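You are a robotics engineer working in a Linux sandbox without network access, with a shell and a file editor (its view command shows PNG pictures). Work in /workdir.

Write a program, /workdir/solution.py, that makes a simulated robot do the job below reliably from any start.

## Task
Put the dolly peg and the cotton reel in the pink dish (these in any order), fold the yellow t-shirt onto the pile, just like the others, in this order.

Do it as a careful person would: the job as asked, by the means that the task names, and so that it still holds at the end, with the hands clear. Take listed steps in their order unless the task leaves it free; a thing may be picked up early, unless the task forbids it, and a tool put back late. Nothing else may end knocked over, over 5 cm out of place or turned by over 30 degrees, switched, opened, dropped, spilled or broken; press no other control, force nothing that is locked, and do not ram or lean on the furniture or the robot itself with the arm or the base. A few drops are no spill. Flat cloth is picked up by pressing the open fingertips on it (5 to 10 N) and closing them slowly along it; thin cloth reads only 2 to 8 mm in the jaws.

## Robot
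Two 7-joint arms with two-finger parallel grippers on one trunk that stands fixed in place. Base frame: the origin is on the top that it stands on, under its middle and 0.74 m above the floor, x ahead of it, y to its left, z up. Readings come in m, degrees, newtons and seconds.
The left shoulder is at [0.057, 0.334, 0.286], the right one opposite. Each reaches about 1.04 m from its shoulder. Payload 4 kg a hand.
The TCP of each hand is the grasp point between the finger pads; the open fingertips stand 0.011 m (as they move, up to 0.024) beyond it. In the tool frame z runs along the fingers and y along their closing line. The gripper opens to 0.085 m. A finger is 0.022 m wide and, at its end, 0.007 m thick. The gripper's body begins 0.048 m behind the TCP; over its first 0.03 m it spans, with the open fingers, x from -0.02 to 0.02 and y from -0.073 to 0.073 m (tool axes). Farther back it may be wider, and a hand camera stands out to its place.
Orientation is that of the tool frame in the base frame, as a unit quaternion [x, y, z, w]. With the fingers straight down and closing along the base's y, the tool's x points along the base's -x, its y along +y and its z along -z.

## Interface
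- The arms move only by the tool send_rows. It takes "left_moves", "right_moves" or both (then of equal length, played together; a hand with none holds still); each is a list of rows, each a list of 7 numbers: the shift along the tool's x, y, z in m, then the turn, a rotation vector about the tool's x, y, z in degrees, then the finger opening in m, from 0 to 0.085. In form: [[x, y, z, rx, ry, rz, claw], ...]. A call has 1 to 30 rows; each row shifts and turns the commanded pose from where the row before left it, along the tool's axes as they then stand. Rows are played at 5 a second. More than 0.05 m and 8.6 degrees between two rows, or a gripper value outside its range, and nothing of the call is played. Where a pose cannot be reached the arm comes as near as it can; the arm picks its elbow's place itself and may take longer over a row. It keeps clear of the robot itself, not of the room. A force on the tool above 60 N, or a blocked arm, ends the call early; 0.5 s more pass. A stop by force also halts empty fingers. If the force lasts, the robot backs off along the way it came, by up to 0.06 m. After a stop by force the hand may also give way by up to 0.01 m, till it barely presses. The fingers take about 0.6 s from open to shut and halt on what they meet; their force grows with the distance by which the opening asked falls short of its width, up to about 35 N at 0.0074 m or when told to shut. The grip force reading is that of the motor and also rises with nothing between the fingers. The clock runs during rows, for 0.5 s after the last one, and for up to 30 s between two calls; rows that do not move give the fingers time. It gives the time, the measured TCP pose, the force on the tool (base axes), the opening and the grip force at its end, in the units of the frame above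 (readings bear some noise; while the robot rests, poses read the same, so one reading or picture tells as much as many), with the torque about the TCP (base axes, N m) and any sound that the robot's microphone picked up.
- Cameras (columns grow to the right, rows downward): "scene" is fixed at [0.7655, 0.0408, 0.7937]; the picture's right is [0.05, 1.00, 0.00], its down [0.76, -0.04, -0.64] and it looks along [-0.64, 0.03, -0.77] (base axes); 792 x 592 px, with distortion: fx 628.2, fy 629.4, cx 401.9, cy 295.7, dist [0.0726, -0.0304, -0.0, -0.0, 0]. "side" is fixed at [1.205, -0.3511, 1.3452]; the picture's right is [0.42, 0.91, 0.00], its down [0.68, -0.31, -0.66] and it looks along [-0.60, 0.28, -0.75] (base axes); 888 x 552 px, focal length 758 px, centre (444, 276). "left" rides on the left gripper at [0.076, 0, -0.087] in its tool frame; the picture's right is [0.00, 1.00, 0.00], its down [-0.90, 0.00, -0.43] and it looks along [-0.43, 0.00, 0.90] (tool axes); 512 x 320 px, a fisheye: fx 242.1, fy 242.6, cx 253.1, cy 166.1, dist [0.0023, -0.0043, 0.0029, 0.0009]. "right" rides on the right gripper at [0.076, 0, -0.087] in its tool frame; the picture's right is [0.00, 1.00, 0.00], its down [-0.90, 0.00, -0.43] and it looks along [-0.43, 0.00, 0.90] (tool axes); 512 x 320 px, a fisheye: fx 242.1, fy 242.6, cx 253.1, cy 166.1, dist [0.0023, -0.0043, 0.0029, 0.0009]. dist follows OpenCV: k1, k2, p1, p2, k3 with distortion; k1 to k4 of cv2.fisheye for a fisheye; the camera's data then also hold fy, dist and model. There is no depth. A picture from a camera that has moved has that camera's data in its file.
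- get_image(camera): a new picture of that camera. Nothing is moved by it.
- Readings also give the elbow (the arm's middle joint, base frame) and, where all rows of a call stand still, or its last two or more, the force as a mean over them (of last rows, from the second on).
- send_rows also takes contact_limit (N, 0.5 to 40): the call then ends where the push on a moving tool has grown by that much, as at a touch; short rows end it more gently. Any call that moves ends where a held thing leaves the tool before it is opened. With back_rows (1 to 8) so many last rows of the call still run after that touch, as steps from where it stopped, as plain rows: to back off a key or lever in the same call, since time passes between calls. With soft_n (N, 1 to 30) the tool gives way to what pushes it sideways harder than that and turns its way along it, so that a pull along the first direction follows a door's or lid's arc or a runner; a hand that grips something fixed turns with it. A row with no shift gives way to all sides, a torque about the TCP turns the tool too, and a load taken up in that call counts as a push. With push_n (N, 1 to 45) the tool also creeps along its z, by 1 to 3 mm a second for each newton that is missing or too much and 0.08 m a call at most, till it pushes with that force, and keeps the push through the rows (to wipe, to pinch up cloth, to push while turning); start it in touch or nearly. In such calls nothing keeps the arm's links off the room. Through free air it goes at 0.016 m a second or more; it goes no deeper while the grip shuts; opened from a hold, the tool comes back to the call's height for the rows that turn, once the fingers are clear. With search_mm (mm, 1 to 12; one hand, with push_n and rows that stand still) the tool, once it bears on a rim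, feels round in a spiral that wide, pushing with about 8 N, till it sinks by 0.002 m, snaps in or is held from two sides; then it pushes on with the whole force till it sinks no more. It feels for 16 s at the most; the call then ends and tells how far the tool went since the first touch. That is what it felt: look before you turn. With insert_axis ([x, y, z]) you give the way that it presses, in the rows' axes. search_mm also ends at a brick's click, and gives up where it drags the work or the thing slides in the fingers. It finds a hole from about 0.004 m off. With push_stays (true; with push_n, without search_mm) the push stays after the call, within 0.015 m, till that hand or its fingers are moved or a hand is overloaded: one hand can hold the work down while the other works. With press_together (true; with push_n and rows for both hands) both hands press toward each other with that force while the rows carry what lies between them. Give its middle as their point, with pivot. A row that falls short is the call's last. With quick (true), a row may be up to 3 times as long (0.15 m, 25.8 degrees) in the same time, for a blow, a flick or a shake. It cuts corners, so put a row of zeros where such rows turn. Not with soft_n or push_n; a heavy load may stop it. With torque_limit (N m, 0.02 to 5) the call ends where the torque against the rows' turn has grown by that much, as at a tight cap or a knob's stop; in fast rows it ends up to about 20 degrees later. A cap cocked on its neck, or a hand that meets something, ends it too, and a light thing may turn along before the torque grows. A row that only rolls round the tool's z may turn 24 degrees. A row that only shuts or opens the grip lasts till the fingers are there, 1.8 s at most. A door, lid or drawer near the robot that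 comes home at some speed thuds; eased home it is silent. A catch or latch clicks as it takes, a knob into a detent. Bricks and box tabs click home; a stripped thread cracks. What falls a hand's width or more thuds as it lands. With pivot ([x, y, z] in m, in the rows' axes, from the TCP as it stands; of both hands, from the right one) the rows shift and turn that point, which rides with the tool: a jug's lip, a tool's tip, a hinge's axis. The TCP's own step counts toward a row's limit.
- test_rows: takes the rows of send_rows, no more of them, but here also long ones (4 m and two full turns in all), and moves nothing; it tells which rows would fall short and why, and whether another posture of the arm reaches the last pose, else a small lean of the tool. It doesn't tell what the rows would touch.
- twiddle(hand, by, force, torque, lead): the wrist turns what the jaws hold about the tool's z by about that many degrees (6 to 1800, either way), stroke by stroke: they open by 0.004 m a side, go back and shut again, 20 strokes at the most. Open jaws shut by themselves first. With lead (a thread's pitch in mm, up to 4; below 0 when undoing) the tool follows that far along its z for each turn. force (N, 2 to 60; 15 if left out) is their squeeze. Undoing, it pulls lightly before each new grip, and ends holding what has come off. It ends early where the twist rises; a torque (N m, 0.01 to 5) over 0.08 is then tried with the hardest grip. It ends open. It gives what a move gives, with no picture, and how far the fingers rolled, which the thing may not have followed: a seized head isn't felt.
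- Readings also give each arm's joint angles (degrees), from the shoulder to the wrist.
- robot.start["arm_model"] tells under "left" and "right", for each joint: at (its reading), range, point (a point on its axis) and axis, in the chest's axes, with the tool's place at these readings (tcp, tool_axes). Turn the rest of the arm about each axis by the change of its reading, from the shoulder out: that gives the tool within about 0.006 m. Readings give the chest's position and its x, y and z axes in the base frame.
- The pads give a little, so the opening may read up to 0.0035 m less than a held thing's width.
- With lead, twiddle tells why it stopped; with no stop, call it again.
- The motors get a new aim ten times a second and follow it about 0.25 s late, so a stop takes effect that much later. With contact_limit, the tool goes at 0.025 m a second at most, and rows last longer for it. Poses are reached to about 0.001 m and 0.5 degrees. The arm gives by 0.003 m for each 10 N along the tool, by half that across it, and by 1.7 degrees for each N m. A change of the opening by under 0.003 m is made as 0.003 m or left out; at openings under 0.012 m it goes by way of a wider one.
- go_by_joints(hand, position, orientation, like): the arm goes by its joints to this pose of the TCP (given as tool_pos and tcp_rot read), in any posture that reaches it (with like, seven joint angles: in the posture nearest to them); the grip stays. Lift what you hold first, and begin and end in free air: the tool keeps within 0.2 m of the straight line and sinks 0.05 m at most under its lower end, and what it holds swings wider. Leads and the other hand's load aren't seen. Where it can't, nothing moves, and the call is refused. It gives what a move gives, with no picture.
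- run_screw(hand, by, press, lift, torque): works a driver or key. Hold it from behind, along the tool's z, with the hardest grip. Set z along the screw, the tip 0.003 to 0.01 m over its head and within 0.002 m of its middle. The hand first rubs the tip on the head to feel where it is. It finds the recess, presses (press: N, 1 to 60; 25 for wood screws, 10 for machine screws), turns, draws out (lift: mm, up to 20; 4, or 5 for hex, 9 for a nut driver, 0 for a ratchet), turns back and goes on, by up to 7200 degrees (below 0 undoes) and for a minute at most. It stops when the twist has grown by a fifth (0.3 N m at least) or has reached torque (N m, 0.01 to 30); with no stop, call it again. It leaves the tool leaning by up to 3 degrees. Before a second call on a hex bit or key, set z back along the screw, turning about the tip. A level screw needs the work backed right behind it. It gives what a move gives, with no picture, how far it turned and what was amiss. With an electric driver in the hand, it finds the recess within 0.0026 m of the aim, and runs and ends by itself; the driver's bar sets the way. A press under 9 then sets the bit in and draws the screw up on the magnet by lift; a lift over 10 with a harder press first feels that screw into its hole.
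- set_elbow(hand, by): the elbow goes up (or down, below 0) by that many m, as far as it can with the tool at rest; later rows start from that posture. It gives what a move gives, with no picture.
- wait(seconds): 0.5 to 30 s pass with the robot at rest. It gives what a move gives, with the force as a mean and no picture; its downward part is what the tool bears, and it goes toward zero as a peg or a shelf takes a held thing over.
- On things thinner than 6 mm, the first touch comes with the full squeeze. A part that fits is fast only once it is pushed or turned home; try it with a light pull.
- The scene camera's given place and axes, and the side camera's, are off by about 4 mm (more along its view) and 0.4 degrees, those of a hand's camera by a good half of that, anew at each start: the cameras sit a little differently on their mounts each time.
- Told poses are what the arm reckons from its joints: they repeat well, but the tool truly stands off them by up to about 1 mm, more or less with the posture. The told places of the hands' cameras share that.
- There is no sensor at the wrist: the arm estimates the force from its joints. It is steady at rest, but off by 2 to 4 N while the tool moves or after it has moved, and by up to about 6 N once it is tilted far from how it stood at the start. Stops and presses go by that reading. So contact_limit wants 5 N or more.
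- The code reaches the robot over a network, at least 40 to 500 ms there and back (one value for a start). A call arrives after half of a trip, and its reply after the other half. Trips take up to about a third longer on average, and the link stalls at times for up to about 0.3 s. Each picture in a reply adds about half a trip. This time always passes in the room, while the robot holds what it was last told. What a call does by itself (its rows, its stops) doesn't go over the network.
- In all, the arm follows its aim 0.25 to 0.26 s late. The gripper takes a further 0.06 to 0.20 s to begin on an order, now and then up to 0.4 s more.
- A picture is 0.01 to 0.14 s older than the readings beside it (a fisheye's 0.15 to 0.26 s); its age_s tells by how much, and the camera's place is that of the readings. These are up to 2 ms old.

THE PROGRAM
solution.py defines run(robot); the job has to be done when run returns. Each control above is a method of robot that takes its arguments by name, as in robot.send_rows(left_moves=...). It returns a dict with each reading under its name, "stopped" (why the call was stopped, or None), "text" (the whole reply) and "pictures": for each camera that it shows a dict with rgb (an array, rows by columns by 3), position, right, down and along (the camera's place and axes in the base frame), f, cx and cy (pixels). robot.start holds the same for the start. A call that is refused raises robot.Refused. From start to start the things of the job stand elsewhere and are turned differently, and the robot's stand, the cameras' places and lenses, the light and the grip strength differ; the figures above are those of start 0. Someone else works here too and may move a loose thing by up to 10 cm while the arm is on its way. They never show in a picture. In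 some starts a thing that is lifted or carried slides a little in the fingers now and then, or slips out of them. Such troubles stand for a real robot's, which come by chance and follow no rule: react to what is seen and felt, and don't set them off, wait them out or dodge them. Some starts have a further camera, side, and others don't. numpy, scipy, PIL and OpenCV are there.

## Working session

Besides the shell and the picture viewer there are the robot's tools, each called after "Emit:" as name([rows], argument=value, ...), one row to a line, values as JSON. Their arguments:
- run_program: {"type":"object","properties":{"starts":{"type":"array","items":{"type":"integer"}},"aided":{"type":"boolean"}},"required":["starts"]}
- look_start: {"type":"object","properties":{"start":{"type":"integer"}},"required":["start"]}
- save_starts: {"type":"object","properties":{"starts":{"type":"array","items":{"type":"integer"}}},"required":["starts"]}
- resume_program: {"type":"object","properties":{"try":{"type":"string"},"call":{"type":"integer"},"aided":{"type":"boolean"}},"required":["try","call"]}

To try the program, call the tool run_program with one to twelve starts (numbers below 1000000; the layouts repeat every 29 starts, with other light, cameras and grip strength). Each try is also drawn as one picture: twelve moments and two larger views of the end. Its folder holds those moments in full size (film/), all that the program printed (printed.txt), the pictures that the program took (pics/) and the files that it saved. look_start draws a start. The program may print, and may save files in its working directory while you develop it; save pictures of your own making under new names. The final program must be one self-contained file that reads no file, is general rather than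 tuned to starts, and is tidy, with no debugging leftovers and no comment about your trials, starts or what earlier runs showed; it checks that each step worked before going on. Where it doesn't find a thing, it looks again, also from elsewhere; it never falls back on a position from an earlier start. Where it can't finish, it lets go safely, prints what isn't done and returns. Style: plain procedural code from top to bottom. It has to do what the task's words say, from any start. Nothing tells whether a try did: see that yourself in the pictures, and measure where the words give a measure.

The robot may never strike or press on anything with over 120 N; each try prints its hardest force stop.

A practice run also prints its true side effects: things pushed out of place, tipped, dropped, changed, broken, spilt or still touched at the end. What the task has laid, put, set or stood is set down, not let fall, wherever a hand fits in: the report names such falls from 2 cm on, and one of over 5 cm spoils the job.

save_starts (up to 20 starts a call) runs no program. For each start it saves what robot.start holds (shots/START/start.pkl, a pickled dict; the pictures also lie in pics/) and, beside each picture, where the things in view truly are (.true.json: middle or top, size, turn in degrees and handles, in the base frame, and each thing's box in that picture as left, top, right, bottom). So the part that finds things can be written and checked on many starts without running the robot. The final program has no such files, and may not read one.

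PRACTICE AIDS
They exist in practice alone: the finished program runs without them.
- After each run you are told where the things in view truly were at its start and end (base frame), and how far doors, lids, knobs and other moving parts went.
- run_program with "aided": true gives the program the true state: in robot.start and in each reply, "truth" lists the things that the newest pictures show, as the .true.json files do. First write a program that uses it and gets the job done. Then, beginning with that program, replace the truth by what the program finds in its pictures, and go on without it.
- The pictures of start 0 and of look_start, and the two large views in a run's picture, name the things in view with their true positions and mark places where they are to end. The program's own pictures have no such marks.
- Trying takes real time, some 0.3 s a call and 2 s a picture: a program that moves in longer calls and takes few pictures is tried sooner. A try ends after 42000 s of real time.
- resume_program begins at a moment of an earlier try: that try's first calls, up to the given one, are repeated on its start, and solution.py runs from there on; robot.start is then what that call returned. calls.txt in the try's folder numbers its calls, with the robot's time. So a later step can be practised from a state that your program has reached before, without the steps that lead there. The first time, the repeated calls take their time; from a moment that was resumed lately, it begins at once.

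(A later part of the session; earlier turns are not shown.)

```bash
cd /workdir && wc -l sol/*.py && cat sol/1_motion.py
```

```text
  273 sol/1_motion.py
  166 sol/2_sight.py
  350 sol/3_things.py
  457 sol/4_cloth.py
   58 sol/9_run.py
   81 sol/dev.py
    1 sol/variants.py
 1386 total
"""Put the dolly peg and the cotton reel in the dish, then fold the t-shirt onto the pile.

A hand's pose is [x, y, z, heading, lean x, lean y]: the place of the shut fingertips, the
direction of the hand's camera (the jaws close across it) and how the fingers lean from
straight down, in radians. A flat thing's frame is (origin, angle of its second axis).
"""
import cv2
import numpy as np
from scipy.spatial.transform import Rotation

HANDS = ("left", "right")
OTHER = {"left": "right", "right": "left"}
SIDE = {"left": 1.0, "right": -1.0}
SHOULDER = {"left": np.array([0.06, 0.334, 0.286]), "right": np.array([0.06, -0.334, 0.286])}
TRUNK = np.array([-0.03, 0.0])
UPPER_ARM, FOREARM, HAND, TIP = 0.4208, 0.3143, 0.334, 0.024

# Balls that stand for a hand: place in the tool frame from the fingertips, and radius.
HAND_BALLS = np.array([
    [0, 0, -0.02, 0.02], [0, 0.035, -0.08, 0.03], [0, -0.035, -0.08, 0.03],
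    [0, 0, -0.14, 0.045], [0, 0, -0.2, 0.045], [0, 0, -0.27, 0.048], [0, 0, -HAND, 0.052],
    [0.076, 0, -0.115, 0.022], [0.055, 0.02, -0.2, 0.033], [0.055, -0.02, -0.2, 0.033]])
RADII = np.r_[HAND_BALLS[:, 3], [0.046] * 4, [0.056], [0.046] * 4, [0.056], [0.047] * 4]
PITCHES = np.radians(np.arange(-52, 53, 4))

now = {}  # what is known at present: readings, grips, pictures and the things found


# ---------------------------------------------------------------- geometry

def unit(angle):
    return np.array([np.cos(angle), np.sin(angle)])


def bearing(vector):
    return np.arctan2(vector[1], vector[0])


def wrap(angle, period=2 * np.pi):
    return (angle + period / 2) % period - period / 2


def place(frame, points):
    """Base coordinates of points given across and along a flat thing."""
    origin, angle = frame
    return origin + np.asarray(points) @ np.array([unit(angle - np.pi / 2), unit(angle)])


def local(frame, points):
    origin, angle = frame
    return (np.asarray(points) - origin) @ np.array([unit(angle - np.pi / 2), unit(angle)]).T


def rectangle(size):
    return np.array([[1, 1], [1, -1], [-1, -1], [-1, 1]]) * np.array(size) / 2


def gap_to(frame, size, points):
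    """How far points lie outside a rectangle (below zero inside it)."""
    out = np.abs(local(frame, points)) - np.array(size) / 2
    return np.linalg.norm(np.maximum(out, 0), axis=-1) + np.minimum(out.max(axis=-1), 0)


# ---------------------------------------------------------------- the arms

def rotation(poses):
    poses = np.atleast_2d(poses)
    zero = np.zeros(len(poses))
    lean = Rotation.from_rotvec(np.c_[poses[:, 5], -poses[:, 4], zero])
    return lean * Rotation.from_quat(np.c_[np.cos(poses[:, 3] / 2), np.sin(poses[:, 3] / 2), zero, zero])


def note(reply):
    """Keep the readings of a reply, with each hand's pose in this program's terms."""
    now["reply"] = reply
    for hand in HANDS:
        turn = Rotation.from_quat(reply[hand + "_tcp_rot"])
        axis = turn.apply([0, 0, 1])
        tip = np.array(reply[hand + "_tool_pos"]) + TIP * axis
        lean = np.arccos(np.clip(-axis[2], -1, 1)) * unit(bearing(axis))
        camera = (Rotation.from_rotvec([-lean[1], lean[0], 0]) * turn).apply([1, 0, 0])
        outward = bearing(tip - HAND * axis - SHOULDER[hand])
        now[hand] = np.r_[tip, outward + wrap(bearing(camera) - outward), lean]
    return reply


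def skeleton(hand, poses):
    """Centres of the balls that stand for an arm with its elbow up, for each pose."""
    poses = np.atleast_2d(poses)
    axes = rotation(poses).as_matrix()
    balls = poses[:, None, :3] + np.einsum("nij,kj->nki", axes, HAND_BALLS[:, :3])
    shoulder, wrist = SHOULDER[hand], balls[:, 6]
    span = wrist - shoulder
    flat, far = np.linalg.norm(span[:, :2], axis=1) + 1e-9, np.linalg.norm(span, axis=1)
    opening = (UPPER_ARM ** 2 + far ** 2 - FOREARM ** 2) / (2 * UPPER_ARM * far)
    rise = np.arctan2(span[:, 2], flat) + np.arccos(np.clip(opening, -1, 1))
    elbow = shoulder + UPPER_ARM * np.c_[span[:, :2] * (np.cos(rise) / flat)[:, None], np.sin(rise)]
    share = np.arange(1, 6)[None, :, None] / 5
    column = shoulder * np.c_[np.ones((4, 2)), [0.75, 0.5, 0.25, 0.05]]
    return np.concatenate([balls, wrist[:, None] + (elbow - wrist)[:, None] * share,
                           elbow[:, None] + (shoulder - elbow)[:, None] * share,
                           np.broadcast_to(column, (len(poses), 4, 3))], axis=1)


def strain(hand, poses, other_pose=None):
    """Cost of poses for nearing a joint limit, the robot, the table or a wall; 1 is tight."""
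    poses = np.atleast_2d(poses)
    balls = skeleton(hand, poses)
    wrist, elbow = balls[:, 6], balls[:, 14]
    span = wrist - SHOULDER[hand]
    far = np.linalg.norm(span, axis=1)
    forearm, (camera, _, fingers) = (wrist - elbow) / FOREARM, rotation(poses).as_matrix().transpose(2, 0, 1)
    bend = np.arccos(np.clip(np.sum(forearm * fingers, axis=1), -1, 1))
    outward = np.arctan2(span[:, 1], span[:, 0])
    droop = np.sum(np.cross(forearm, fingers)[:, :2] * unit(outward + np.pi / 2).T, axis=1)
    twist = np.arctan2(np.sum(np.cross(camera, forearm) * fingers, axis=1), np.sum(camera * forearm, axis=1))
    roll = poses[:, 3] - outward
    roll += wrap(twist - roll) * np.clip(droop / 0.3, 0, 1)
    excess = [(far - 0.70) / 0.022, (0.29 - far) / 0.025, (bend - 1.85) / 0.14, (0.25 - droop) / 0.4,
              (0.16 - np.linalg.norm(span[:, :2], axis=1)) / 0.06, (np.abs(roll) - 2.5) / 0.4]
    cost = sum(np.maximum(term, 0) ** 2 for term in excess)

    def crowding(gaps, wanted):
        return np.maximum(1 - gaps.reshape(len(poses), -1).min(axis=1) / wanted, 0) ** 2

    def between(mine, fixed, radii):
        squares = (mine ** 2).sum(-1)[..., None] + (fixed ** 2).sum(-1) - 2 * mine @ fixed.T
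        return np.sqrt(np.maximum(squares, 0)) - RADII[:mine.shape[1], None] - radii

    moving, radii = balls[:, :19], RADII[:19]
    others = skeleton(OTHER[hand], now[OTHER[hand]] if other_pose is None else other_pose)[0]
    cost += 3 * crowding(between(moving, others, RADII), 0.05)
    cost += 3 * crowding(between(balls[:, :10], balls[0, 19:], RADII[19:]), 0.035)
    cost += 3 * crowding(np.linalg.norm(moving[..., :2] - TRUNK, axis=2) - radii - 0.035, 0.04)
    cost += 3 * crowding(moving[:, 1:, 2] - radii[1:], 0.025)
    low, high = now["room"]
    inside = np.minimum(moving[..., :2] - low, high - moving[..., :2]).min(axis=2)
    return cost + 3 * crowding(inside - radii, 0.03)


def easiest(hand, poses, other_pose=None, extra=0.0):
    """The least strained of some poses, upright ones first, and its cost."""
    poses = np.asarray(poses)
    cost = strain(hand, poses, other_pose) + 0.6 * (poses[:, 4:] ** 2).sum(axis=1) + extra
    return poses[np.argmin(cost)].copy(), cost.min()


def level_poses(point, headings, pitches=PITCHES):
    """Poses at a point that keep both fingertips equally high, either way round."""
    return np.array([[*point, heading, *(pitch * unit(heading))]
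                     for given in headings for heading in wrap(given, np.pi) + np.pi * np.array([-1, 0, 1])
                     for pitch in pitches])


def relax(hand, pose, before, other_pose):
    """The pose with the lean, not far from the one before, that eases the arm most."""
    steps = np.radians([-27, -19, -12, -7, -3, 0, 3, 7, 12, 19, 27])
    change = np.stack(np.meshgrid(steps, steps), axis=-1).reshape(-1, 2)
    poses = np.c_[np.tile(pose[:4], (len(change), 1)), before[4:6] + change]
    return easiest(hand, poses, other_pose, 0.6 * (change ** 2).sum(axis=1))[0]


def plan(ways, start=None):
    """Poses and openings, close together, along the hands' ways.

    A way is a list of (target, opening). A target is [x, y, z], with a heading, or with a
    heading and a lean; None keeps the pose or the opening.
    """
    last = {hand: np.r_[(start or now)[hand], now["grip"][hand]] for hand in HANDS}
    track = [dict(last)]
    for leg in zip(*ways.values()):
        begin, goal, given = dict(last), {}, {}
        for hand, (target, opening) in zip(ways, leg):
            target = last[hand][:6] if target is None else np.asarray(target, float)
            goal[hand] = np.r_[target, last[hand][len(target):6], last[hand][6] if opening is None else opening]
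            given[hand] = len(target) == 6
        parts = max(max(np.linalg.norm(goal[hand][:3] - begin[hand][:3]) / 0.08,
                        abs(goal[hand][3] - begin[hand][3]) / 0.5, 1) for hand in ways)
        for share in np.linspace(0, 1, int(np.ceil(parts)) + 1)[1:]:
            ahead = {hand: begin[hand] + share * (goal[hand] - begin[hand]) for hand in ways}
            for hand in ways:
                pose = ahead[hand][:6]
                if not given[hand]:
                    pose = relax(hand, pose, last[hand], last[OTHER[hand]][:6])
                elif share < 1 and strain(hand, pose, last[OTHER[hand]][:6])[0] > 0.6:
                    pose = relax(hand, pose, pose, last[OTHER[hand]][:6])
                last[hand] = np.r_[pose, goal[hand][6]]
            track.append(dict(last))
    return {hand: np.array([step[hand] for step in track]) for hand in ways}


def in_rows(tracks, pace):
    """The tracks in steps that fit a row, and the rows for these steps."""
    rows_needed = 0
    for track in tracks.values():
        turns = rotation(track)
        tcp = track[:, :3] - TIP * turns.apply([0, 0, 1])
        rows_needed = np.maximum(rows_needed, np.maximum(
            np.linalg.norm(np.diff(tcp, axis=0), axis=1) / pace, (turns[:-1].inv() * turns[1:]).magnitude() / 0.135))
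    clock = np.r_[0, np.cumsum(rows_needed + 1e-3)]
    ticks = np.linspace(0, clock[-1], int(np.ceil(clock[-1])) + 1)
    steps, rows = {}, {}
    for hand, track in tracks.items():
        poses = np.array([np.interp(ticks, clock, column) for column in track[:, :6].T]).T
        steps[hand] = np.c_[poses, track[np.minimum(np.searchsorted(clock, ticks), len(track) - 1), 6]]
        turns = rotation(poses)
        shifts = turns[:-1].inv().apply(np.diff(poses[:, :3] - TIP * turns.apply([0, 0, 1]), axis=0))
        rows[hand] = np.c_[shifts, np.degrees((turns[:-1].inv() * turns[1:]).as_rotvec()), steps[hand][1:, 6]]
    return steps, rows


def move(robot, ways, pace=0.045, **options):
    """Play the ways of one or both hands, passing over steps out of reach; true if they got to their ends."""
    tracks = plan(ways)
    for _ in range(8):
        steps, rows = in_rows(tracks, pace)
        reply = note(robot.send_rows(**{hand + "_moves": rows[hand][:30].tolist() for hand in ways}, **options))
        misses = sum(np.linalg.norm((steps[hand][1:31, :6] - now[hand]) * [1, 1, 1, 0.05, 0.05, 0.05], axis=1)
                     for hand in ways)
        short = misses[-1] > 0.012 * len(ways)
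        reached = 1 + np.argmin(misses) if short else len(misses)
        for hand in ways:
            now["grip"][hand] = steps[hand][reached, 6]
        last = len(steps[hand]) - 1
        if reply["stopped"] or reached == last:
            return not reply["stopped"] and not short
        tracks = {hand: np.vstack([np.r_[now[hand], now["grip"][hand]], steps[hand][min(reached + 1 + 3 * short, last):]])
                  for hand in ways}
    return False


def set_grip(robot, openings, **options):
    """Stand still and take each hand through its list of openings."""
    rows = {hand + "_moves": [[0, 0, 0, 0, 0, 0, float(width)] for width in widths]
            for hand, widths in openings.items()}
    for hand, widths in openings.items():
        now["grip"][hand] = widths[-1]
    return not note(robot.send_rows(**rows, **options))["stopped"]


def width_in(hand):
    return now["reply"][hand + "_opening"]


def raised(pose, by):
    return np.asarray(pose, float) + np.r_[0, 0, by, np.zeros(len(pose) - 3)]


def at_height(pose, height):
    return raised(pose, height - pose[2])


def rest_pose(hand):
    return np.array([0.46, SIDE[hand] * 0.26, 0.36, 0.0, 0.0, 0.0])


def stand_up(robot, hand, pose):
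    """Bring a free hand to a pose high over the table, with the elbow up and the wrist unwound."""
    outward = bearing(skeleton(hand, pose)[0, 6] - SHOULDER[hand])
    swing, roll = -SIDE[hand] * np.degrees([outward, pose[3] - outward])
    try:
        note(robot.go_by_joints(hand=hand, position=(pose[:3] - TIP * rotation(pose).apply([0, 0, 1])[0]).tolist(),
                                orientation=rotation(pose).as_quat()[0].tolist(), like=[swing, 10, 0, 95, 0, 75, roll]))
    except robot.Refused:
        move(robot, {hand: [(pose, None)]})


def unwind(robot):
    """Set right each raised arm whose elbow has sunk to the side or whose wrist has rolled over."""
    for hand in HANDS:
        angles = now["reply"][hand + "_joint angles"]
        if now[hand][2] > 0.17 and (abs(angles[2]) > 25 or abs(angles[4]) > 90 or angles[5] < 0):
            stand_up(robot, hand, now[hand])
```

```bash
cd /workdir && cat sol/4_cloth.py
```

```text
# ---------------------------------------------------------------- handling cloth

PINCH = 0.04  # opening with which the fingertips are pressed on the cloth
TIME_ALLOWED = 750  # no new attempt at spreading the shirt begins after so many seconds


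def settle(choices, extras):
    """For each hand the least strained of its poses, given the other's; and their cost."""
    poses = {hand: easiest(hand, choices[hand], raised(rest_pose(OTHER[hand]), 9), extras)[0] for hand in choices}
    costs = {}
    for hand in [*choices] * 2:
        poses[hand], costs[hand] = easiest(hand, choices[hand], poses[OTHER[hand]], extras)
    return poses, sum(costs.values())


def plan_pair(spots, heading, routes, orders, skews=(0,), tilt=(0, 0)):
    """Cost and poses for both hands to pinch two spots, and their ways from there.

    A route lists places, each with the hand's turn by then. The pinch may be askew to the heading
    by one of the skews, which the hand undoes as it rises; a tilt makes one fingertip bear first.
    """
    skew, pitch = (grid.ravel() for grid in np.meshgrid(np.radians(skews), PITCHES))
    starts = []
    for hands in orders:
        for flips in ((0, 0), (0, 1), (1, 0), (1, 1)):
            choices, square = {}, {}
            for hand, spot, flip in zip(hands, spots, flips):
                outward = bearing(spot[:2] - SHOULDER[hand][:2])
                roll = wrap(heading - outward, np.pi)
                square[hand] = outward + roll - flip * np.pi * np.sign(roll)
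                ahead, closing = unit(square[hand] + skew).T, unit(square[hand] + skew + np.pi / 2).T
                lean = pitch[:, None] * ahead + np.linalg.norm(tilt) * np.sign(closing @ tilt)[:, None] * closing
                choices[hand] = np.c_[np.tile(spot, (len(skew), 1)), square[hand] + skew, lean]
            takes, cost = settle(choices, 0.8 * skew ** 2)
            ways = {hand: np.array(route) for hand, route in zip(hands, routes)}
            for hand, way in ways.items():
                risen = np.minimum(np.maximum.accumulate(way[:, 2]) / 0.2, 1)
                way[:, 3] += takes[hand][3] + risen * (square[hand] - takes[hand][3])
            starts.append((cost + 0.02 * sum((takes[hand][3] - now[hand][3]) ** 2 for hand in hands), takes, ways))
    best = (np.inf,)
    for cost, takes, ways in sorted(starts, key=lambda entry: entry[0]):
        if cost < best[0]:
            tracks = plan({hand: [(target, None) for target in way] for hand, way in ways.items()}, takes)
            cost += max(sum(strain(hand, tracks[hand][k, :6], tracks[OTHER[hand]][k, :6])[0] for hand in HANDS)
                        for k in range(len(tracks["left"])))
            cost += 0.3 * sum((tracks[hand][-1, 4:6] ** 2).sum() for hand in HANDS)
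            best = min(best, (cost, takes, ways), key=lambda entry: entry[0])
    log('pair %.2f' % best[0], *[f'{h} {best[1][h]} -> {best[2][h][-1]}' for h in best[1]])
    return best


def out_of_way(hand, points):
    """A pose for a free hand, near its rest pose but well to the side of some points."""
    poses = np.array([rest_pose(hand) + [x, SIDE[hand] * y, 0, SIDE[hand] * y, 0, 0]
                      for x in (-0.04, 0, 0.08) for y in np.arange(0, 0.5, 0.04)])
    gaps = poses[:, None, :2] - np.array(points)
    gaps = np.hypot(0.5 * gaps[..., 0], np.maximum(SIDE[hand] * gaps[..., 1], 0)).min(axis=1)
    wish = 20 * np.maximum(0.38 - gaps, 0) ** 2 + 0.3 * np.linalg.norm(poses - rest_pose(hand), axis=1)
    return easiest(hand, poses, raised(rest_pose(OTHER[hand]), 9), wish)[0]


def backed(pose, height):
    """A pose drawn back along its fingers to a height."""
    axis = rotation(pose).apply([0, 0, 1])[0]
    return np.r_[pose[:3] + axis * (height - pose[2]) / axis[2], pose[3:]]


def holding(hands):
    return all(width_in(hand) > 0.001 for hand in hands)


def pinch(robot, poses, opening=PINCH):
    """Press the open fingertips on the cloth and shut them; true if every hand has some."""
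    move(robot, {hand: [(backed(pose, pose[2] + 0.085), opening),
                        (backed(pose, pose[2] + 0.011 * np.linalg.norm(pose[4:])), opening)] for hand, pose in poses.items()})
    set_grip(robot, {hand: opening * np.array([1, 0.75, 0.5, 0]) for hand in poses}, push_n=8)
    return holding(poses)


def let_go(robot, hands, sweep=(0, 0)):
    """Open the fingers where they are, brush them along by a sweep and draw them back."""
    set_grip(robot, {hand: [0.03] for hand in hands})
    swept = {hand: now[hand] + [*sweep, 0, 0, 0, 0] for hand in hands}
    clear = {hand: backed(pose, pose[2] + 0.04) for hand, pose in swept.items()}
    move(robot, {hand: [(swept[hand], None), (clear[hand], None), (raised(clear[hand], 0.07), None)] for hand in hands})


def carry(robot, ways, pace=0.045):
    """Take held cloth along ways of bare targets; true if it is still held at their ends."""
    held = [hand for hand in ways if holding([hand])]
    move(robot, {hand: [(target, None) for target in way] for hand, way in ways.items()}, pace)
    return not now["reply"]["stopped"] and holding(held)


def lay_down(robot, ways, pace, sweep):
    """Carry cloth to the ends of the ways and let go, brushing the pinched edge onward."""
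    if not carry(robot, ways, pace):
        return False
    let_go(robot, HANDS, sweep * unit(bearing(sum(way[-1] - way[-2] for way in ways.values()))))
    return True


def put_down(robot):
    """After a mishap, trail whatever is still held onto the table and let go of it."""
    held = [hand for hand in HANDS if holding([hand])]
    x, y = now["work"]
    if any(now[hand][2] > 0.1 for hand in held):
        ys = {hand: np.clip(now[hand][1], y - 0.2, y + 0.2) for hand in held}
        carry(robot, {hand: [at_height(now[hand][:3], 0.56), [x + 0.17, ys[hand], 0.56], [x + 0.17, ys[hand], 0.42],
                             [x - 0.09, ys[hand], 0.03]] for hand in held})
    low = [hand for hand in HANDS if hand in held or now[hand][2] < 0.1]
    if low:
        let_go(robot, low)


# ---------------------------------------------------------------- seeing the shirt

# Half the flat shirt, across from its middle and down from its shoulders.
HALF = np.array([(0, 0.018), (0.05, 0), (0.146, 0.022), (0.255, 0.076), (0.215, 0.166), (0.15, 0.14), (0.15, 0.42)])
FOLD = 0.087  # the side folds lie this far from the middle
ONE_SIDE_FOLDED = np.r_[[(-0.05, 0)], HALF, [(0.1, 0.42), (-FOLD, 0.42), (-FOLD, 0.008)]]


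def cloth_in(pictures, centre, height=0.005):
    """The view from above around a centre, pieced from pictures, and the shirt's mask in it."""
    view = from_above(pictures[0], centre, 0.44, height, 0.002)
    for picture in pictures[1:]:
        more, missing = from_above(picture, centre, 0.44, height, 0.002), ~view["seen"]
        for key in ("rgb", "hsv", "known", "seen"):
            view[key][missing] = more[key][missing]
    parts = blobs(view, grown(view, grown(view, coloured(view, "yellow"), -0.004), 0.004), 0.004)
    mask = np.zeros(view["known"].shape, np.uint8)
    for part in parts:
        cv2.drawContours(mask, [rim_of(part)], 0, 1, -1)
    return view, mask > 0


def rim_of(mask):
    return max(cv2.findContours(mask.astype(np.uint8), cv2.RETR_EXTERNAL, cv2.CHAIN_APPROX_NONE)[0], key=len)


def look_over(robot, centre, height, level=0.005):
    """The view from above and the shirt's mask, from as many places as it takes to show all of it."""
    pictures, aim = [], np.array(centre)
    for _ in range(3):
        hand = nearest_hand(aim)
        aside = out_of_way(OTHER[hand], [aim])
        move(robot, {hand: [(look_pose(hand, aim, height, aside)[0], 0.0)], OTHER[hand]: [(aside, 0.0)]})
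        unwind(robot)
        pictures.append(take_picture(robot, hand))
        view, mask = cloth_in(pictures, centre, level)
        cut = grown(view, mask, 0.008) & ~view["seen"]
        if cut.sum() < 15:
            break
        aim = (aim + view["xy"][cut].mean(axis=0)) / 2
    return view, mask


def corner_of(view, mask, direction, inset):
    """A spot just inside the mask's farthest point in a direction, and the corner's direction."""
    points = view["xy"][mask]
    tip = points[np.argmax(points @ direction)]
    outward = bearing(tip - points[np.linalg.norm(points - tip, axis=1) < 0.045].mean(axis=0))
    return tip - inset * unit(outward), outward


def farthest_corner(view, mask, start):
    points = view["xy"][mask] - start
    return corner_of(view, mask, unit(bearing(points[np.argmax(np.linalg.norm(points, axis=1))])), 0.017)


def notch_of(view, mask):
    """A spot just inside the deepest notch of a heap, where its layers part."""
    outline = rim_of(mask)
    hull = cv2.convexHull(outline)
    column, row = max(outline[:, 0], key=lambda point: cv2.pointPolygonTest(hull, point.astype(float), True))
    outward = bearing(view["xy"][row, column] - view["xy"][mask].mean(axis=0))
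    return view["xy"][row, column] - V["notch"] * unit(outward), outward


def find_side(view, mask, near):
    """The shirt's frame and the spots to pinch its far sleeve and hem corner, if that side lies spread out.

    The collar is looked for on the left if near is 1, and on the right if it is -1.
    """
    coarse = {key: value if key == "cell" else value[::2, ::2] for key, value in view.items()}
    coarse["cell"] *= 2
    far = np.array([-near, 1])
    outline = np.insert(ONE_SIDE_FOLDED, 7, (0.15, 0.3), axis=0) * far
    frame, _ = match(coarse, mask[::2, ::2], outline, np.radians(np.arange(-78, 79, 6) - near * 90), 8)
    frame, fit = match(view, mask, outline, frame[1] + np.radians(np.arange(-4, 4.1, 1)), 8)
    armpit = painted(view, place(frame, np.array([(0.16, 0.155), (0.21, 0.178), (0.16, 0.3)]) * far))
    spots = []
    for corner, direction, reach in ((HALF[3], (0.94, -0.34), 0.09), (HALF[6], (0.6, 0.8), 0.15)):
        close = mask & (np.linalg.norm(view["xy"] - place(frame, corner * far), axis=-1) < reach)
        close &= view["xy"][..., 0] < now["table"][1][0] - 0.006
        if not close.any():
            return None
        spots.append(corner_of(view, close, place((0, frame[1]), direction * far), 0.018)[0])
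    covered = (armpit & mask).sum() / max(armpit.sum(), 1)
    show(robot0(), 'side %d %.2f %.2f %.3f' % (near, fit, covered, np.linalg.norm(spots[0] - spots[1])), view, mask, place(frame, ONE_SIDE_FOLDED * far), spots, cam=near == SIDE[now["hands"][0]])
    if fit > (0.54 if covered < 0.3 else 0.63) and np.linalg.norm(spots[0] - spots[1]) > 0.24:
        return frame, np.array(spots)
    return None


def folded_edge(view, mask, frame, sign):
    """How far from the shirt's middle its folded side runs, at the shoulders and at the hem."""
    across, along = (local(frame, view["xy"][mask]) * [-sign, 1]).T
    marks = np.arange(0.04, 0.39, 0.02)
    return np.polyval(np.polyfit(marks, [across[np.abs(along - mark) < 0.005].max(initial=0) for mark in marks], 1), [0, 0.42])


def face_up(view, mask):
    """Whether the print on the shirt's chest shows."""
    return (coloured(view, "blue") & grown(view, mask, 0.01)).sum() * view["cell"] ** 2 > 0.0003


# ---------------------------------------------------------------- spreading the shirt

def choose_work_place():
    """Keep where the shirt's middle will lie, and the hands for its collar end and its hem."""
    low, high = now["table"]
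    side = np.sign(now["pile"][0][1] - (low[1] + high[1]) / 2)
    y = side * min(0.02, (side * place(now["pile"], rectangle(PILE_SIZE))[:, 1]).min() - 0.255)
    if abs(y) > 0.2:
        y = np.sign(y) * max(abs(y), 0.36)  # the near sleeve has to pass the arm's base
    now["work"] = np.array([np.clip(high[0] - 0.258, 0.21 if abs(y) < 0.08 else 0.25, 0.27), y])
    now["hands"] = HANDS if y > -0.2 else HANDS[::-1]


def hang_and_lay(ends):
    """Routes that hang the shirt up in front of the table and draw it inward, to two places."""
    front = now["table"][1][0]
    out = min(front + 0.1, now["room"][1][0] - 0.07)
    low = 0.5 if out < front + 0.05 else 0.3
    routes = []
    for x, y in ends:
        drop = x - ends[:, 0].min()
        routes.append([[front - 0.12, y, 0.56 - drop], [out, y, 0.56 - drop], [out, y, low - drop],
                       [0.4 * out + 0.6 * ends[:, 0].min() + 0.7 * drop, y, 0.2 - 0.7 * drop], [x, y, 0.02]])
    return routes


def trail(robot, spot, outward, height):
    """Hang the shirt from a spot and trail it over the table; gives its far corner, or None."""
    (first, second), (x, y) = now["hands"], now["work"]
    side = SIDE[first]
    start, end = np.array([[x + 0.08, y - side * 0.19], [x + 0.08, y + side * 0.24]])
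    aside = out_of_way(second, [spot, start])
    height += PILE_TOP * (gap_to(now["pile"], PACKET_SIZE, spot) < 0.02)
    pose, _ = easiest(first, level_poses([*spot, height], outward + np.radians([-30, -15, 0, 15, 30])), aside)
    move(robot, {first: [(at_height(now[first], max(now[first][2], 0.2)), None)], second: [(aside, None)]})
    unwind(robot)
    way = [[*spot, 0.15], [*(0.6 * spot + 0.4 * start), 0.42], [*start, 0.56], [*start, 0.44], [*end, 0.05]]
    if not (pinch(robot, {first: pose}) and carry(robot, {first: way})):
        return None
    view, mask = cloth_in([look_at(robot, second, start + [0, side * 0.06], 0.36)], now["work"], 0.01)
    if mask.any(): show(robot, 'trail %.3f' % np.linalg.norm(farthest_corner(view, mask, now[first][:2])[0] - now[first][:2]), view, mask)
    return farthest_corner(view, mask, now[first][:2]) if mask.any() else None


def draw_out(robot, spot, outward, height):
    """Trail the shirt till it hangs at full length, take its far corner too and lay it between the hands."""
    (first, second), (x, y) = now["hands"], now["work"]
    corner = trail(robot, spot, outward, height)
    for _ in range(2):
        if corner and np.linalg.norm(corner[0] - now[first][:2]) < V["long"]:
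            let_go(robot, [first])
            corner = trail(robot, *corner, 0.01)
    if corner is None:
        return
    pose, _ = easiest(second, level_poses([*corner[0], 0.008], corner[1] + np.radians([-20, 0, 20])))
    if pinch(robot, {second: pose}):
        span = min(np.linalg.norm(now[first][:3] - now[second][:3]) - 0.02, 0.46)
        routes = hang_and_lay(np.array([[max(x - 0.09, 0.15), y + SIDE[hand] * span / 2] for hand in HANDS]))
        carry(robot, {hand: [at_height(now[hand][:3], 0.1), *route] for hand, route in zip(HANDS, routes)})


def fold_over(frame, sign, grips):
    """Routes that lay a side of the shirt over its middle, for fingertips at two places on it."""
    return [[[*place(frame, [sign * (FOLD + 0.005), along]), max(0.9 * (across - FOLD), 0.01) + 0.008],
             [*place(frame, [sign * (2 * FOLD - across), along]), 0.018]] for across, along in grips]


def lay_flat(robot, frame, spots):
    """Hang the shirt by its far sleeve and hem corner, lay it flat the other way up and fold that side in."""
    near, (x, y) = SIDE[now["hands"][0]], now["work"]
    sleeve = np.clip(-near * local(frame, spots[0])[0] - 0.013, 0.165, V["sleeve"])
    grips = np.array([(sleeve, 0.085), V["hem"]])
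    goal = (np.array([x, y + near * 0.21]), -near * np.pi / 2)
    turn = wrap(goal[1] - frame[1])
    routes = [[[*spot, 0.1, 0]] + [[*point, turn] for point in lay + fold] for spot, lay, fold in
              zip(spots, hang_and_lay(place(goal, grips * [near, 1])), fold_over(goal, near, grips))]
    _, takes, ways = plan_pair(np.c_[spots, [0.008] * 2], frame[1], routes, [now["hands"]])
    log('grips', grips.ravel(), 'goal', goal)
    if pinch(robot, takes) and carry(robot, {hand: way[:4] for hand, way in ways.items()}):
        if carry(robot, {hand: way[4:-2] for hand, way in ways.items()}):
            show(robot, 'laid')
            lay_down(robot, {hand: way[-2:] for hand, way in ways.items()}, 0.03, V["sweep1"])


# ---------------------------------------------------------------- folding

def time_left():
    return now["reply"]["time"] < TIME_ALLOWED


def fold_far_side(robot, frame, spots, edge):
    """Draw the shirt outward by its open side and fold that in, abreast of the other fold."""
    far = -SIDE[now["hands"][0]]
    ends = place(frame, [[far * (FOLD - edge[0]), 0], [far * min(FOLD - edge[1], 0), 0.42]])
    frame = (ends[0], bearing(ends[1] - ends[0]))
    grips = local(frame, spots) * [far, 1] - np.c_[V["gather2"], (0, 0)]
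    shift = max(min(now["table"][1][0] - 0.17, 0.33) - ends[:, 0].mean(), 0.03)
    goal = (frame[0] + [shift, 0], frame[1])
    routes = [[[*point, 0] for point in ([*spot, 0.018], [*place(goal, grip * [far, 1]), 0.018], *fold)]
              for spot, grip, fold in zip(spots, grips, fold_over(goal, far, grips))]
    _, takes, ways = plan_pair(np.c_[spots, [0.008] * 2], frame[1], routes, [now["hands"]])
    now["shirt"] = (place(goal, [0, 0.21]), goal[1])
    return pinch(robot, takes) and lay_down(robot, ways, 0.035, V["sweep1"])


def fold_sides(robot, view, mask):
    """Spread the shirt face down, as often as it takes, and fold both its sides in."""
    near = SIDE[now["hands"][0]]
    while mask.any() and time_left():
        middle = view["xy"][mask].mean(axis=0)
        corner, outward = farthest_corner(view, mask, middle)
        heaped = np.linalg.norm(corner - middle) < 0.13
        side = None if heaped else find_side(view, mask, near)
        if heaped:
            draw_out(robot, *notch_of(view, mask), 0.018)
        elif side is None:
            reverse = find_side(view, mask, -near)
            if reverse:
                corner, outward = reverse[1][0], bearing(reverse[1][0] - middle)
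            draw_out(robot, corner, outward, 0.012)
        else:
            frame, spots = side
            edge = folded_edge(view, mask, frame, -near)
            whole = overlap(view, mask, place(frame, ONE_SIDE_FOLDED * [-near, 1]))
            log('LOOK whole %.2f up %d edge %.3f %.3f' % (whole, face_up(view, mask), *edge), (local(frame, spots) * [-near, 1]).ravel(), np.degrees(frame[1]))
            if whole < V["whole"] or face_up(view, mask) or (np.abs(edge - FOLD) > V["edge"]).any():
                lay_flat(robot, frame, spots)
            elif fold_far_side(robot, frame, spots, edge):
                return True
        put_down(robot)
        view, mask = look_over(robot, now["work"] + [0.06, 0], 0.52)
    return False


def measure(view, mask, like):
    """Frame at the middle of a folded shirt, turned about like another, its size and how square it is."""
    points = view["xy"][mask]
    angle = like[1] + wrap(box_of(points)[0][1] - like[1], np.pi / 2)
    low, high = np.percentile(local((0, angle), points), [0.5, 99.5], axis=0)
    return (place((0, angle), (low + high) / 2), angle), high - low, len(points) * view["cell"] ** 2 / np.prod(high - low)


def look_at_folded(robot, height, level, lengths):
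    """The points and the size of the partly folded shirt if it is square and of such a length, else None."""
    view, mask = look_over(robot, now["shirt"][0], height, level)
    if not mask.any():
        return None
    now["shirt"], size, fill = measure(view, mask, now["shirt"])
    show(robot, 'folded %.3f %.3f %.2f' % (*size, fill), view, mask, place(now["shirt"], rectangle(size)))
    if fill > 0.8 and 0.15 < size[0] < V["wide"] and lengths[0] < size[1] < lengths[1]:
        return view["xy"][mask], size
    return None


def fold_in_half(robot):
    """Draw the strip within reach of both hands and lay its hem just short of its collar end."""
    for _ in range(3):
        strip = look_at_folded(robot, 0.5, 0.008, (0.37, 0.46))
        if strip is None:
            return False
        box, (width, length) = now["shirt"], strip[1]
        across, along = local(box, strip[0]).T
        sides = np.percentile(across[np.abs(along - length / 2 + 0.03) < 0.015], [1, 99]) + [V["hemin"], -V["hemin"]]
        spots = [(side, along[np.abs(across - side) < 0.012].max() - 0.024) for side in sides]
        aside, pull = abs(place(box, [0, -length / 2])[1]), 0
        while aside - pull > 0.335 or aside - pull > V["aside"] and gap_to(
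                now["pile"], PACKET_SIZE, place(box, [(side, pull + 0.03) for side in (-0.09, 0, 0.09)])).min() > 0.015:
            pull += 0.01
        middle = np.percentile(across[along < 0.06 - length / 2], [1, 99]).mean()
        routes = []
        for sign, spot in zip((-1, 1), spots):
            start = np.add(spot, [0, pull])
            goal = np.array([middle + sign * V["hemspan"], pull - length / 2 + V["short"]])
            route = [(*spot, 0.075), (*start, 0.075)] if pull else [(*(spot - np.array([0, 0.01])), 0.025)]
            route += [(*(start + share * (goal - start)), height)
                      for share, height in ((0.25, 0.12), (0.5, 0.155), (0.75, 0.115), (1, 0.024))]
            routes.append([[*place(box, step[:2]), step[2], 0] for step in route])
        _, takes, ways = plan_pair(np.c_[place(box, spots), [0.01] * 2], box[1] + np.pi / 2, routes,
                                   [HANDS, HANDS[::-1]], (-30, -15, 0, 15, 30))
        if pinch(robot, takes) and lay_down(robot, ways, 0.035, V["sweep2"]):
            now["shirt"] = (place(box, [0, pull - length / 4]), box[1])
            return True
        put_down(robot)
    return False


def routes_to_pile(box, length, grip, hands_apart):
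    """Routes that lift the folded shirt by its collar end and draw it onto the pile, collar up."""
    pile, hang = now["pile"], length - grip - V["open"] / 2
    turn, top = wrap(pile[1] + np.pi - box[1]), PILE_TOP + hang + 0.07
    steps = [(place(box, [0, grip - length / 2 + along]), height, 0) for along, height in ((0.03, 0.06), (0.11, 0.11))]
    begin, first, last = place(box, [0, length / 2 - 0.02]), PACKET_SIZE[1] / 2 + 0.03, length / 2 - hang + V["back"]
    steps += [(begin + share * (place(pile, [0, first]) - begin), top, turn * min(1.5 * share, 1))
              for share in np.linspace(0, 1, 7)]
    steps += [(place(pile, [0, first + share * (last - first)]), PILE_TOP + V["endz"] + rise * (hang - 0.025), turn)
              for share, rise in ((0, 1), (0.37, 0.85), (0.68, 0.55), (0.9, 0.17), (1, 0))]
    return [[[*place((point, box[1] + by), [sign * hands_apart / 2, 0]), height, by] for point, height, by in steps]
            for sign in (-1, 1)]


def put_on_pile(robot):
    """Pinch both halves at the corners of the collar end and lay the shirt on the pile."""
    for grip in V["grips"]:
        packet = look_at_folded(robot, 0.42, 0.015, (0.185, 0.26))
        if packet is None:
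            return False
        box, (width, length) = now["shirt"], packet[1]
        across, along = local(box, packet[0]).T
        sides = np.percentile(across[np.abs(along + length / 2 - grip) < 0.015], [1, 99]) + [V["sidein"], -V["sidein"]]
        spots = place(box, [(side, grip - length / 2) for side in sides])
        routes = routes_to_pile((place(box, [sides.mean(), 0]), box[1]), length, grip, sides[1] - sides[0])
        _, takes, ways = plan_pair(np.c_[spots, [0.012] * 2], box[1] + np.pi / 2, routes, [HANDS, HANDS[::-1]],
                                   range(-45, 46, 15), V["tilt"] * unit(box[1]))
        if pinch(robot, takes, V["open"]) and carry(robot, {hand: way[:2] for hand, way in ways.items()}, 0.03):
            view, mask = cloth_in([take_picture(robot, hand) for hand in HANDS], box[0])
            under = view["known"] & (gap_to((place(box, [0, 0.02 - length / 2]), box[1]), (0.15, 0.025), view["xy"]) < 0)
            show(robot, 'lifted %d %d' % ((mask & under).sum(), under.sum()), view, mask, place((place(box, [0, 0.02 - length / 2]), box[1]), rectangle((0.15, 0.025))))
            if (mask & under).sum() <= 0.5 * under.sum():
                if not carry(robot, {hand: way[2:-5] for hand, way in ways.items()}, 0.035): return False
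                show(robot, 'over')
                return lay_down(robot, {hand: way[-5:] for hand, way in ways.items()}, 0.025, V["sweep3"])
            lay_down(robot, {hand: [way[0][:3], at_height(takes[hand], 0.024)[:3]] for hand, way in ways.items()}, 0.03, 0.02)
        put_down(robot)
    return False


def lies_neatly(robot):
    """Whether the shirt lies on the pile with its edges on the pile's."""
    view, mask = look_over(robot, now["pile"][0], 0.42, PILE_TOP + 0.012)
    if not mask.any():
        return False
    box, size, fill = measure(view, mask, now["pile"])
    low, high = np.percentile(local(now["pile"], view["xy"][mask]), [0.3, 99.7], axis=0)
    off = np.array([-low, high]) - np.array(PACKET_SIZE) / 2
    show(robot, 'end %.3f %.3f %.2f' % (*size, fill), view, mask, place(now['pile'], rectangle(PACKET_SIZE)))
    log('END', off.ravel(), np.degrees(box[1] - now['pile'][1]))
    return fill > 0.85 and np.abs(off).max() < V["off"] and np.abs(size - PACKET_SIZE).max() < V["off"]
```

```bash
cd /workdir && cat sol/9_run.py sol/dev.py sol/build.sh; ls sim; cat sim/two.sh sim/go.py
```

```text
# ---------------------------------------------------------------- the job

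def begin(robot):
    now.clear()
    now.update({"grip": {hand: 0.085 for hand in HANDS}, "gain": {}, "pictures": [], "dish stood": [],
                "table": (np.array([-0.16, -0.4]), np.array([0.5, 0.4])),
                "room": (np.array([-0.2, -0.44]), np.array([0.6, 0.44]))})
    note(robot.start)


def find_shirt(robot):
    """The view from above and the mask of the shirt, wherever and however it lies, or None."""
    frame = find(robot, "shirt")
    return frame and look_over(robot, frame[0], 0.42, 0.02)


def fold_shirt(robot):
    """Fold the shirt onto the pile, starting over till it lies there neatly."""
    while time_left():
        now["pile"] = now.get("pile") or find_pile(robot)
        seen = find_shirt(robot)
        if now["pile"] is None or seen is None:
            return False
        choose_work_place()
        log('pile', now['pile'][0], np.degrees(now['pile'][1]), 'work', now['work'])
        stood = len(now["dish stood"])
        for _ in range(2):
            make_room(robot, ((now["work"] + [0.03, 0], np.pi / 2), (0.6, 0.5)), seen[0]["xy"][seen[1]][::20])
        if len(now["dish stood"]) > stood:
            seen = find_shirt(robot) or seen
        if fold_sides(robot, *seen) and fold_in_half(robot):
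            bring_dish_back(robot, place(now["shirt"], np.mgrid[-0.1:0.11:0.02, -0.12:0.13:0.02].reshape(2, -1).T))
            now["pile"] = find_pile(robot) or now["pile"]
            if put_on_pile(robot) and lies_neatly(robot):
                return True
        log('AGAIN')
        put_down(robot)
        rest(robot, HANDS)
        now["pictures"] = [take_picture(robot, hand) for hand in HANDS] + now["pictures"][2:]
    return False


def run(robot):
    begin(robot)
    survey(robot)
    log('table', now['table'], now['room'])
    undone = []
    for name in ("reel", "peg"):
        if not put_in_dish(robot, name):
            undone.append(f"the {name} is not in the dish")
    if undone or not fold_shirt(robot):
        undone.append("the t-shirt is not folded onto the pile")
    if "dish" in now and not bring_dish_back(robot):
        undone.append("the dish is not back in its place")
    rest(robot, HANDS)
    print("Not done: " + "; ".join(undone) if undone else "Done.")


import time as _time, json as _json, traceback as _tb
np.set_printoptions(precision=3, suppress=True, linewidth=220)
_T0 = _time.time()
def log(*a):
    with open('log.txt', 'a') as f: print(*a, file=f)
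def _truth(r):
    t = r.get('truth')
    return t if isinstance(t, list) else (t or {}).get('things', [])
class Spy:
    def __init__(s, robot): s.r = robot; s.start = robot.start; s.Refused = robot.Refused; s.n = 0; s.truth = {t['name']: t for t in _truth(robot.start)}
    def __getattr__(s, name):
        def call(**kw):
            import inspect
            who = '/'.join(f.function for f in inspect.stack(0)[1:5] if f.function not in ('move', 'set_grip', '<listcomp>', 'run', '_run'))
            s.n += 1
            if _time.time() - _T0 > V.get('limit', 7000): raise TimeoutError
            try: r = getattr(s.r, name)(**kw)
            except s.Refused as e: log(s.n, name, who, 'REFUSED', e); raise
            for t in _truth(r): s.truth[t['name']] = t
            if V.get('dz') and 'left_tool_pos' in r:
                r = dict(r)
                for h in HANDS: r[h + '_tool_pos'] = [round(a - b, 4) for a, b in zip(r[h + '_tool_pos'], (0, 0, V['dz']))]
            opts = {k: (len(v) if k.endswith('moves') else v) for k, v in kw.items() if k not in ('position', 'orientation', 'like')}
            line = f"{s.n} t={r.get('time', 0):.1f} real={_time.time() - _T0:.0f} {who} {opts}"
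            if name == 'get_image':
                with open('state_%03d.json' % s.n, 'w') as f: _json.dump({'poses': {h: now[h].tolist() for h in HANDS}, 'open': {h: width_in(h) for h in HANDS}, 'gain': {h: g.tolist() for h, g in now['gain'].items()}, 'table': np.array(now['table']).tolist(), 'truth': _truth(r), 'who': who}, f)
            elif 'left_tool_pos' in r:
                for h in HANDS:
                    if h + '_moves' in kw or kw.get('hand') == h:
                        line += f"\n      {h[0]} {r[h + '_tool_pos']} F{r[h + '_force']} o{r[h + '_opening']} g{r[h + '_finger_force']} q{[round(q) for q in r[h + '_joint angles']]}"
                if r['stopped']: line += '\n      STOP ' + str(r['stopped'])
                for l in r['text'].split('\n'):
                    if l and not l.startswith(('time', 'left_', 'right_', 'chest', 'truth')) and 'joints allow' not in l: line += '\n      # ' + l[:300]
            log(line)
            return r
        return call
_run = run
def run(robot):
    global SPY
    SPY = Spy(robot)
    try: _run(SPY)
    except Exception:
        log(_tb.format_exc()); print(_tb.format_exc()[-300:])
import os as _os
START = int(_os.getcwd().split('start')[-1])
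V = dict(aside=0.15, notch=0.02, long=0.44, sleeve=0.215, hem=(0.125, 0.41), gather2=(0.02, 0.016), whole=0.8, edge=(0.022, 0.035), wide=0.215, sweep1=0.025, sweep2=0.02, sweep3=0.035, hemin=0.018, hemspan=0.068, short=0.055, grips=(0.047, 0.038, 0.03), sidein=0.027, open=0.055, tilt=0.09, back=0.0, endz=0.02, off=0.03)
exec(open('/workdir/sol/variants.py').read())
_shown = [0]
def robot0(): return SPY
def show(robot, tag, view=None, mask=None, outline=None, spots=None, cam=True):
    _shown[0] += 1; name = 'v%02d_%s' % (_shown[0], tag.split()[0])
    if view is not None:
        im = view['rgb'][..., ::-1].copy(); im[~view['known']] //= 2
        im[cv2.Canny(mask.astype('u1') * 255, 1, 2) > 0] = (255, 0, 0)
        if outline is not None: cv2.polylines(im, [((outline - view['xy'][0, 0]) / view['cell'])[:, ::-1].astype('i4')], True, (0, 0, 255), 1)
        for p in ([] if spots is None else spots): cv2.circle(im, tuple(int(v) for v in ((p - view['xy'][0, 0]) / view['cell'])[::-1]), 4, (255, 0, 255), -1)
        cv2.putText(im, tag, (4, im.shape[0] - 8), 0, .55, (0, 0, 255), 2); cv2.imwrite(name + '_top.png', im)
    if cam:
        spot = np.r_[now['pile'][0] if tag[:3] in ('end', 'ove') else now['work'] + [0.08, 0], 0.1]; best = None
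        for cam in ('scene', 'side'):
            c = robot.start['pictures'].get(cam)
            if c:
                d = spot - c['position']; z = d @ c['along']; h, w = c['rgb'].shape[:2]
                room = min((w / 2 - abs(d @ c['right']) / z * c['f']), (h / 2 - abs(d @ c['down']) / z * c['f'])) * z / c['f']
                score = min(room, .33) - .02 * z
                if best is None or score > best[0]: best = (score, cam)
        p = robot.get_image(camera=best[1])['pictures'][best[1]]; cv2.imwrite(name + '_cam.png', p['rgb'][..., ::-1])
    t = SPY.truth.get('yellow t-shirt', {})
    log('SHOW', tag, {k: t.get(k) for k in ('centre', 'own_corners', 'neck', 'lies_open', 'top_z')})

_plan = plan
def plan(ways, start=None):
    if start: return _plan(ways, start)
    tr = _plan(ways); n = len(next(iter(tr.values())))
    for h in tr:
        c = [strain(h, tr[h][k, :6], tr[OTHER[h]][k, :6] if OTHER[h] in tr else None)[0] for k in range(n)]
        if max(c) > 0.8: log('   STRAIN', h, np.round(max(c), 2), int(np.argmax(c)), '/', n, tr[h][np.argmax(c), :6])
    return tr

cd /workdir/sol; cat [1-9]_*.py > /workdir/tmp/clean.py; cat /workdir/tmp/clean.py dev.py > /workdir/solution.py; python -c "import ast;ast.parse(open('/workdir/solution.py').read())"
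cloth.py
go.py
go2.py
go3.py
go4.py
heap0.npy
jit.py
many.sh
mock.py
t1.py
t2.py
t3.py
two.sh
cd /workdir/sim; prog=$1; shift
for n in "$@"; do timeout 560 python $prog $n > ../tmp/m$n.txt 2>&1 & done; wait
for n in "$@"; do echo "== $n"; uniq ../tmp/m$n.txt | cut -c1-200 | tail -6; grep -E "^SHOW|^STEP|^pair|STRAIN|^grips|^transfer|^END|Error|line " ../tmp/mock/x_start$n/log.txt | sed -e "s/{'centre.*//" | cut -c1-200; done
import sys,os
from mock import *
from mont import mont
n=int(sys.argv[1]);seed=int(sys.argv[2]) if len(sys.argv)>2 else 0
d=f'/workdir/tmp/mock/x_start{n}';os.makedirs(d,exist_ok=True);os.chdir(d);os.system('rm -f *')
G={};exec(compile(open('/workdir/solution.py').read(),'/workdir/solution.py','exec'),G)
m=Mock(n,seed=seed);t=time.time();G['run'](m);print('sim %.0f real %.0f calls %d'%(m.t,time.time()-t,m.calls))
if m.film: mont(m.film[-48:],'film.png',8,250)
```

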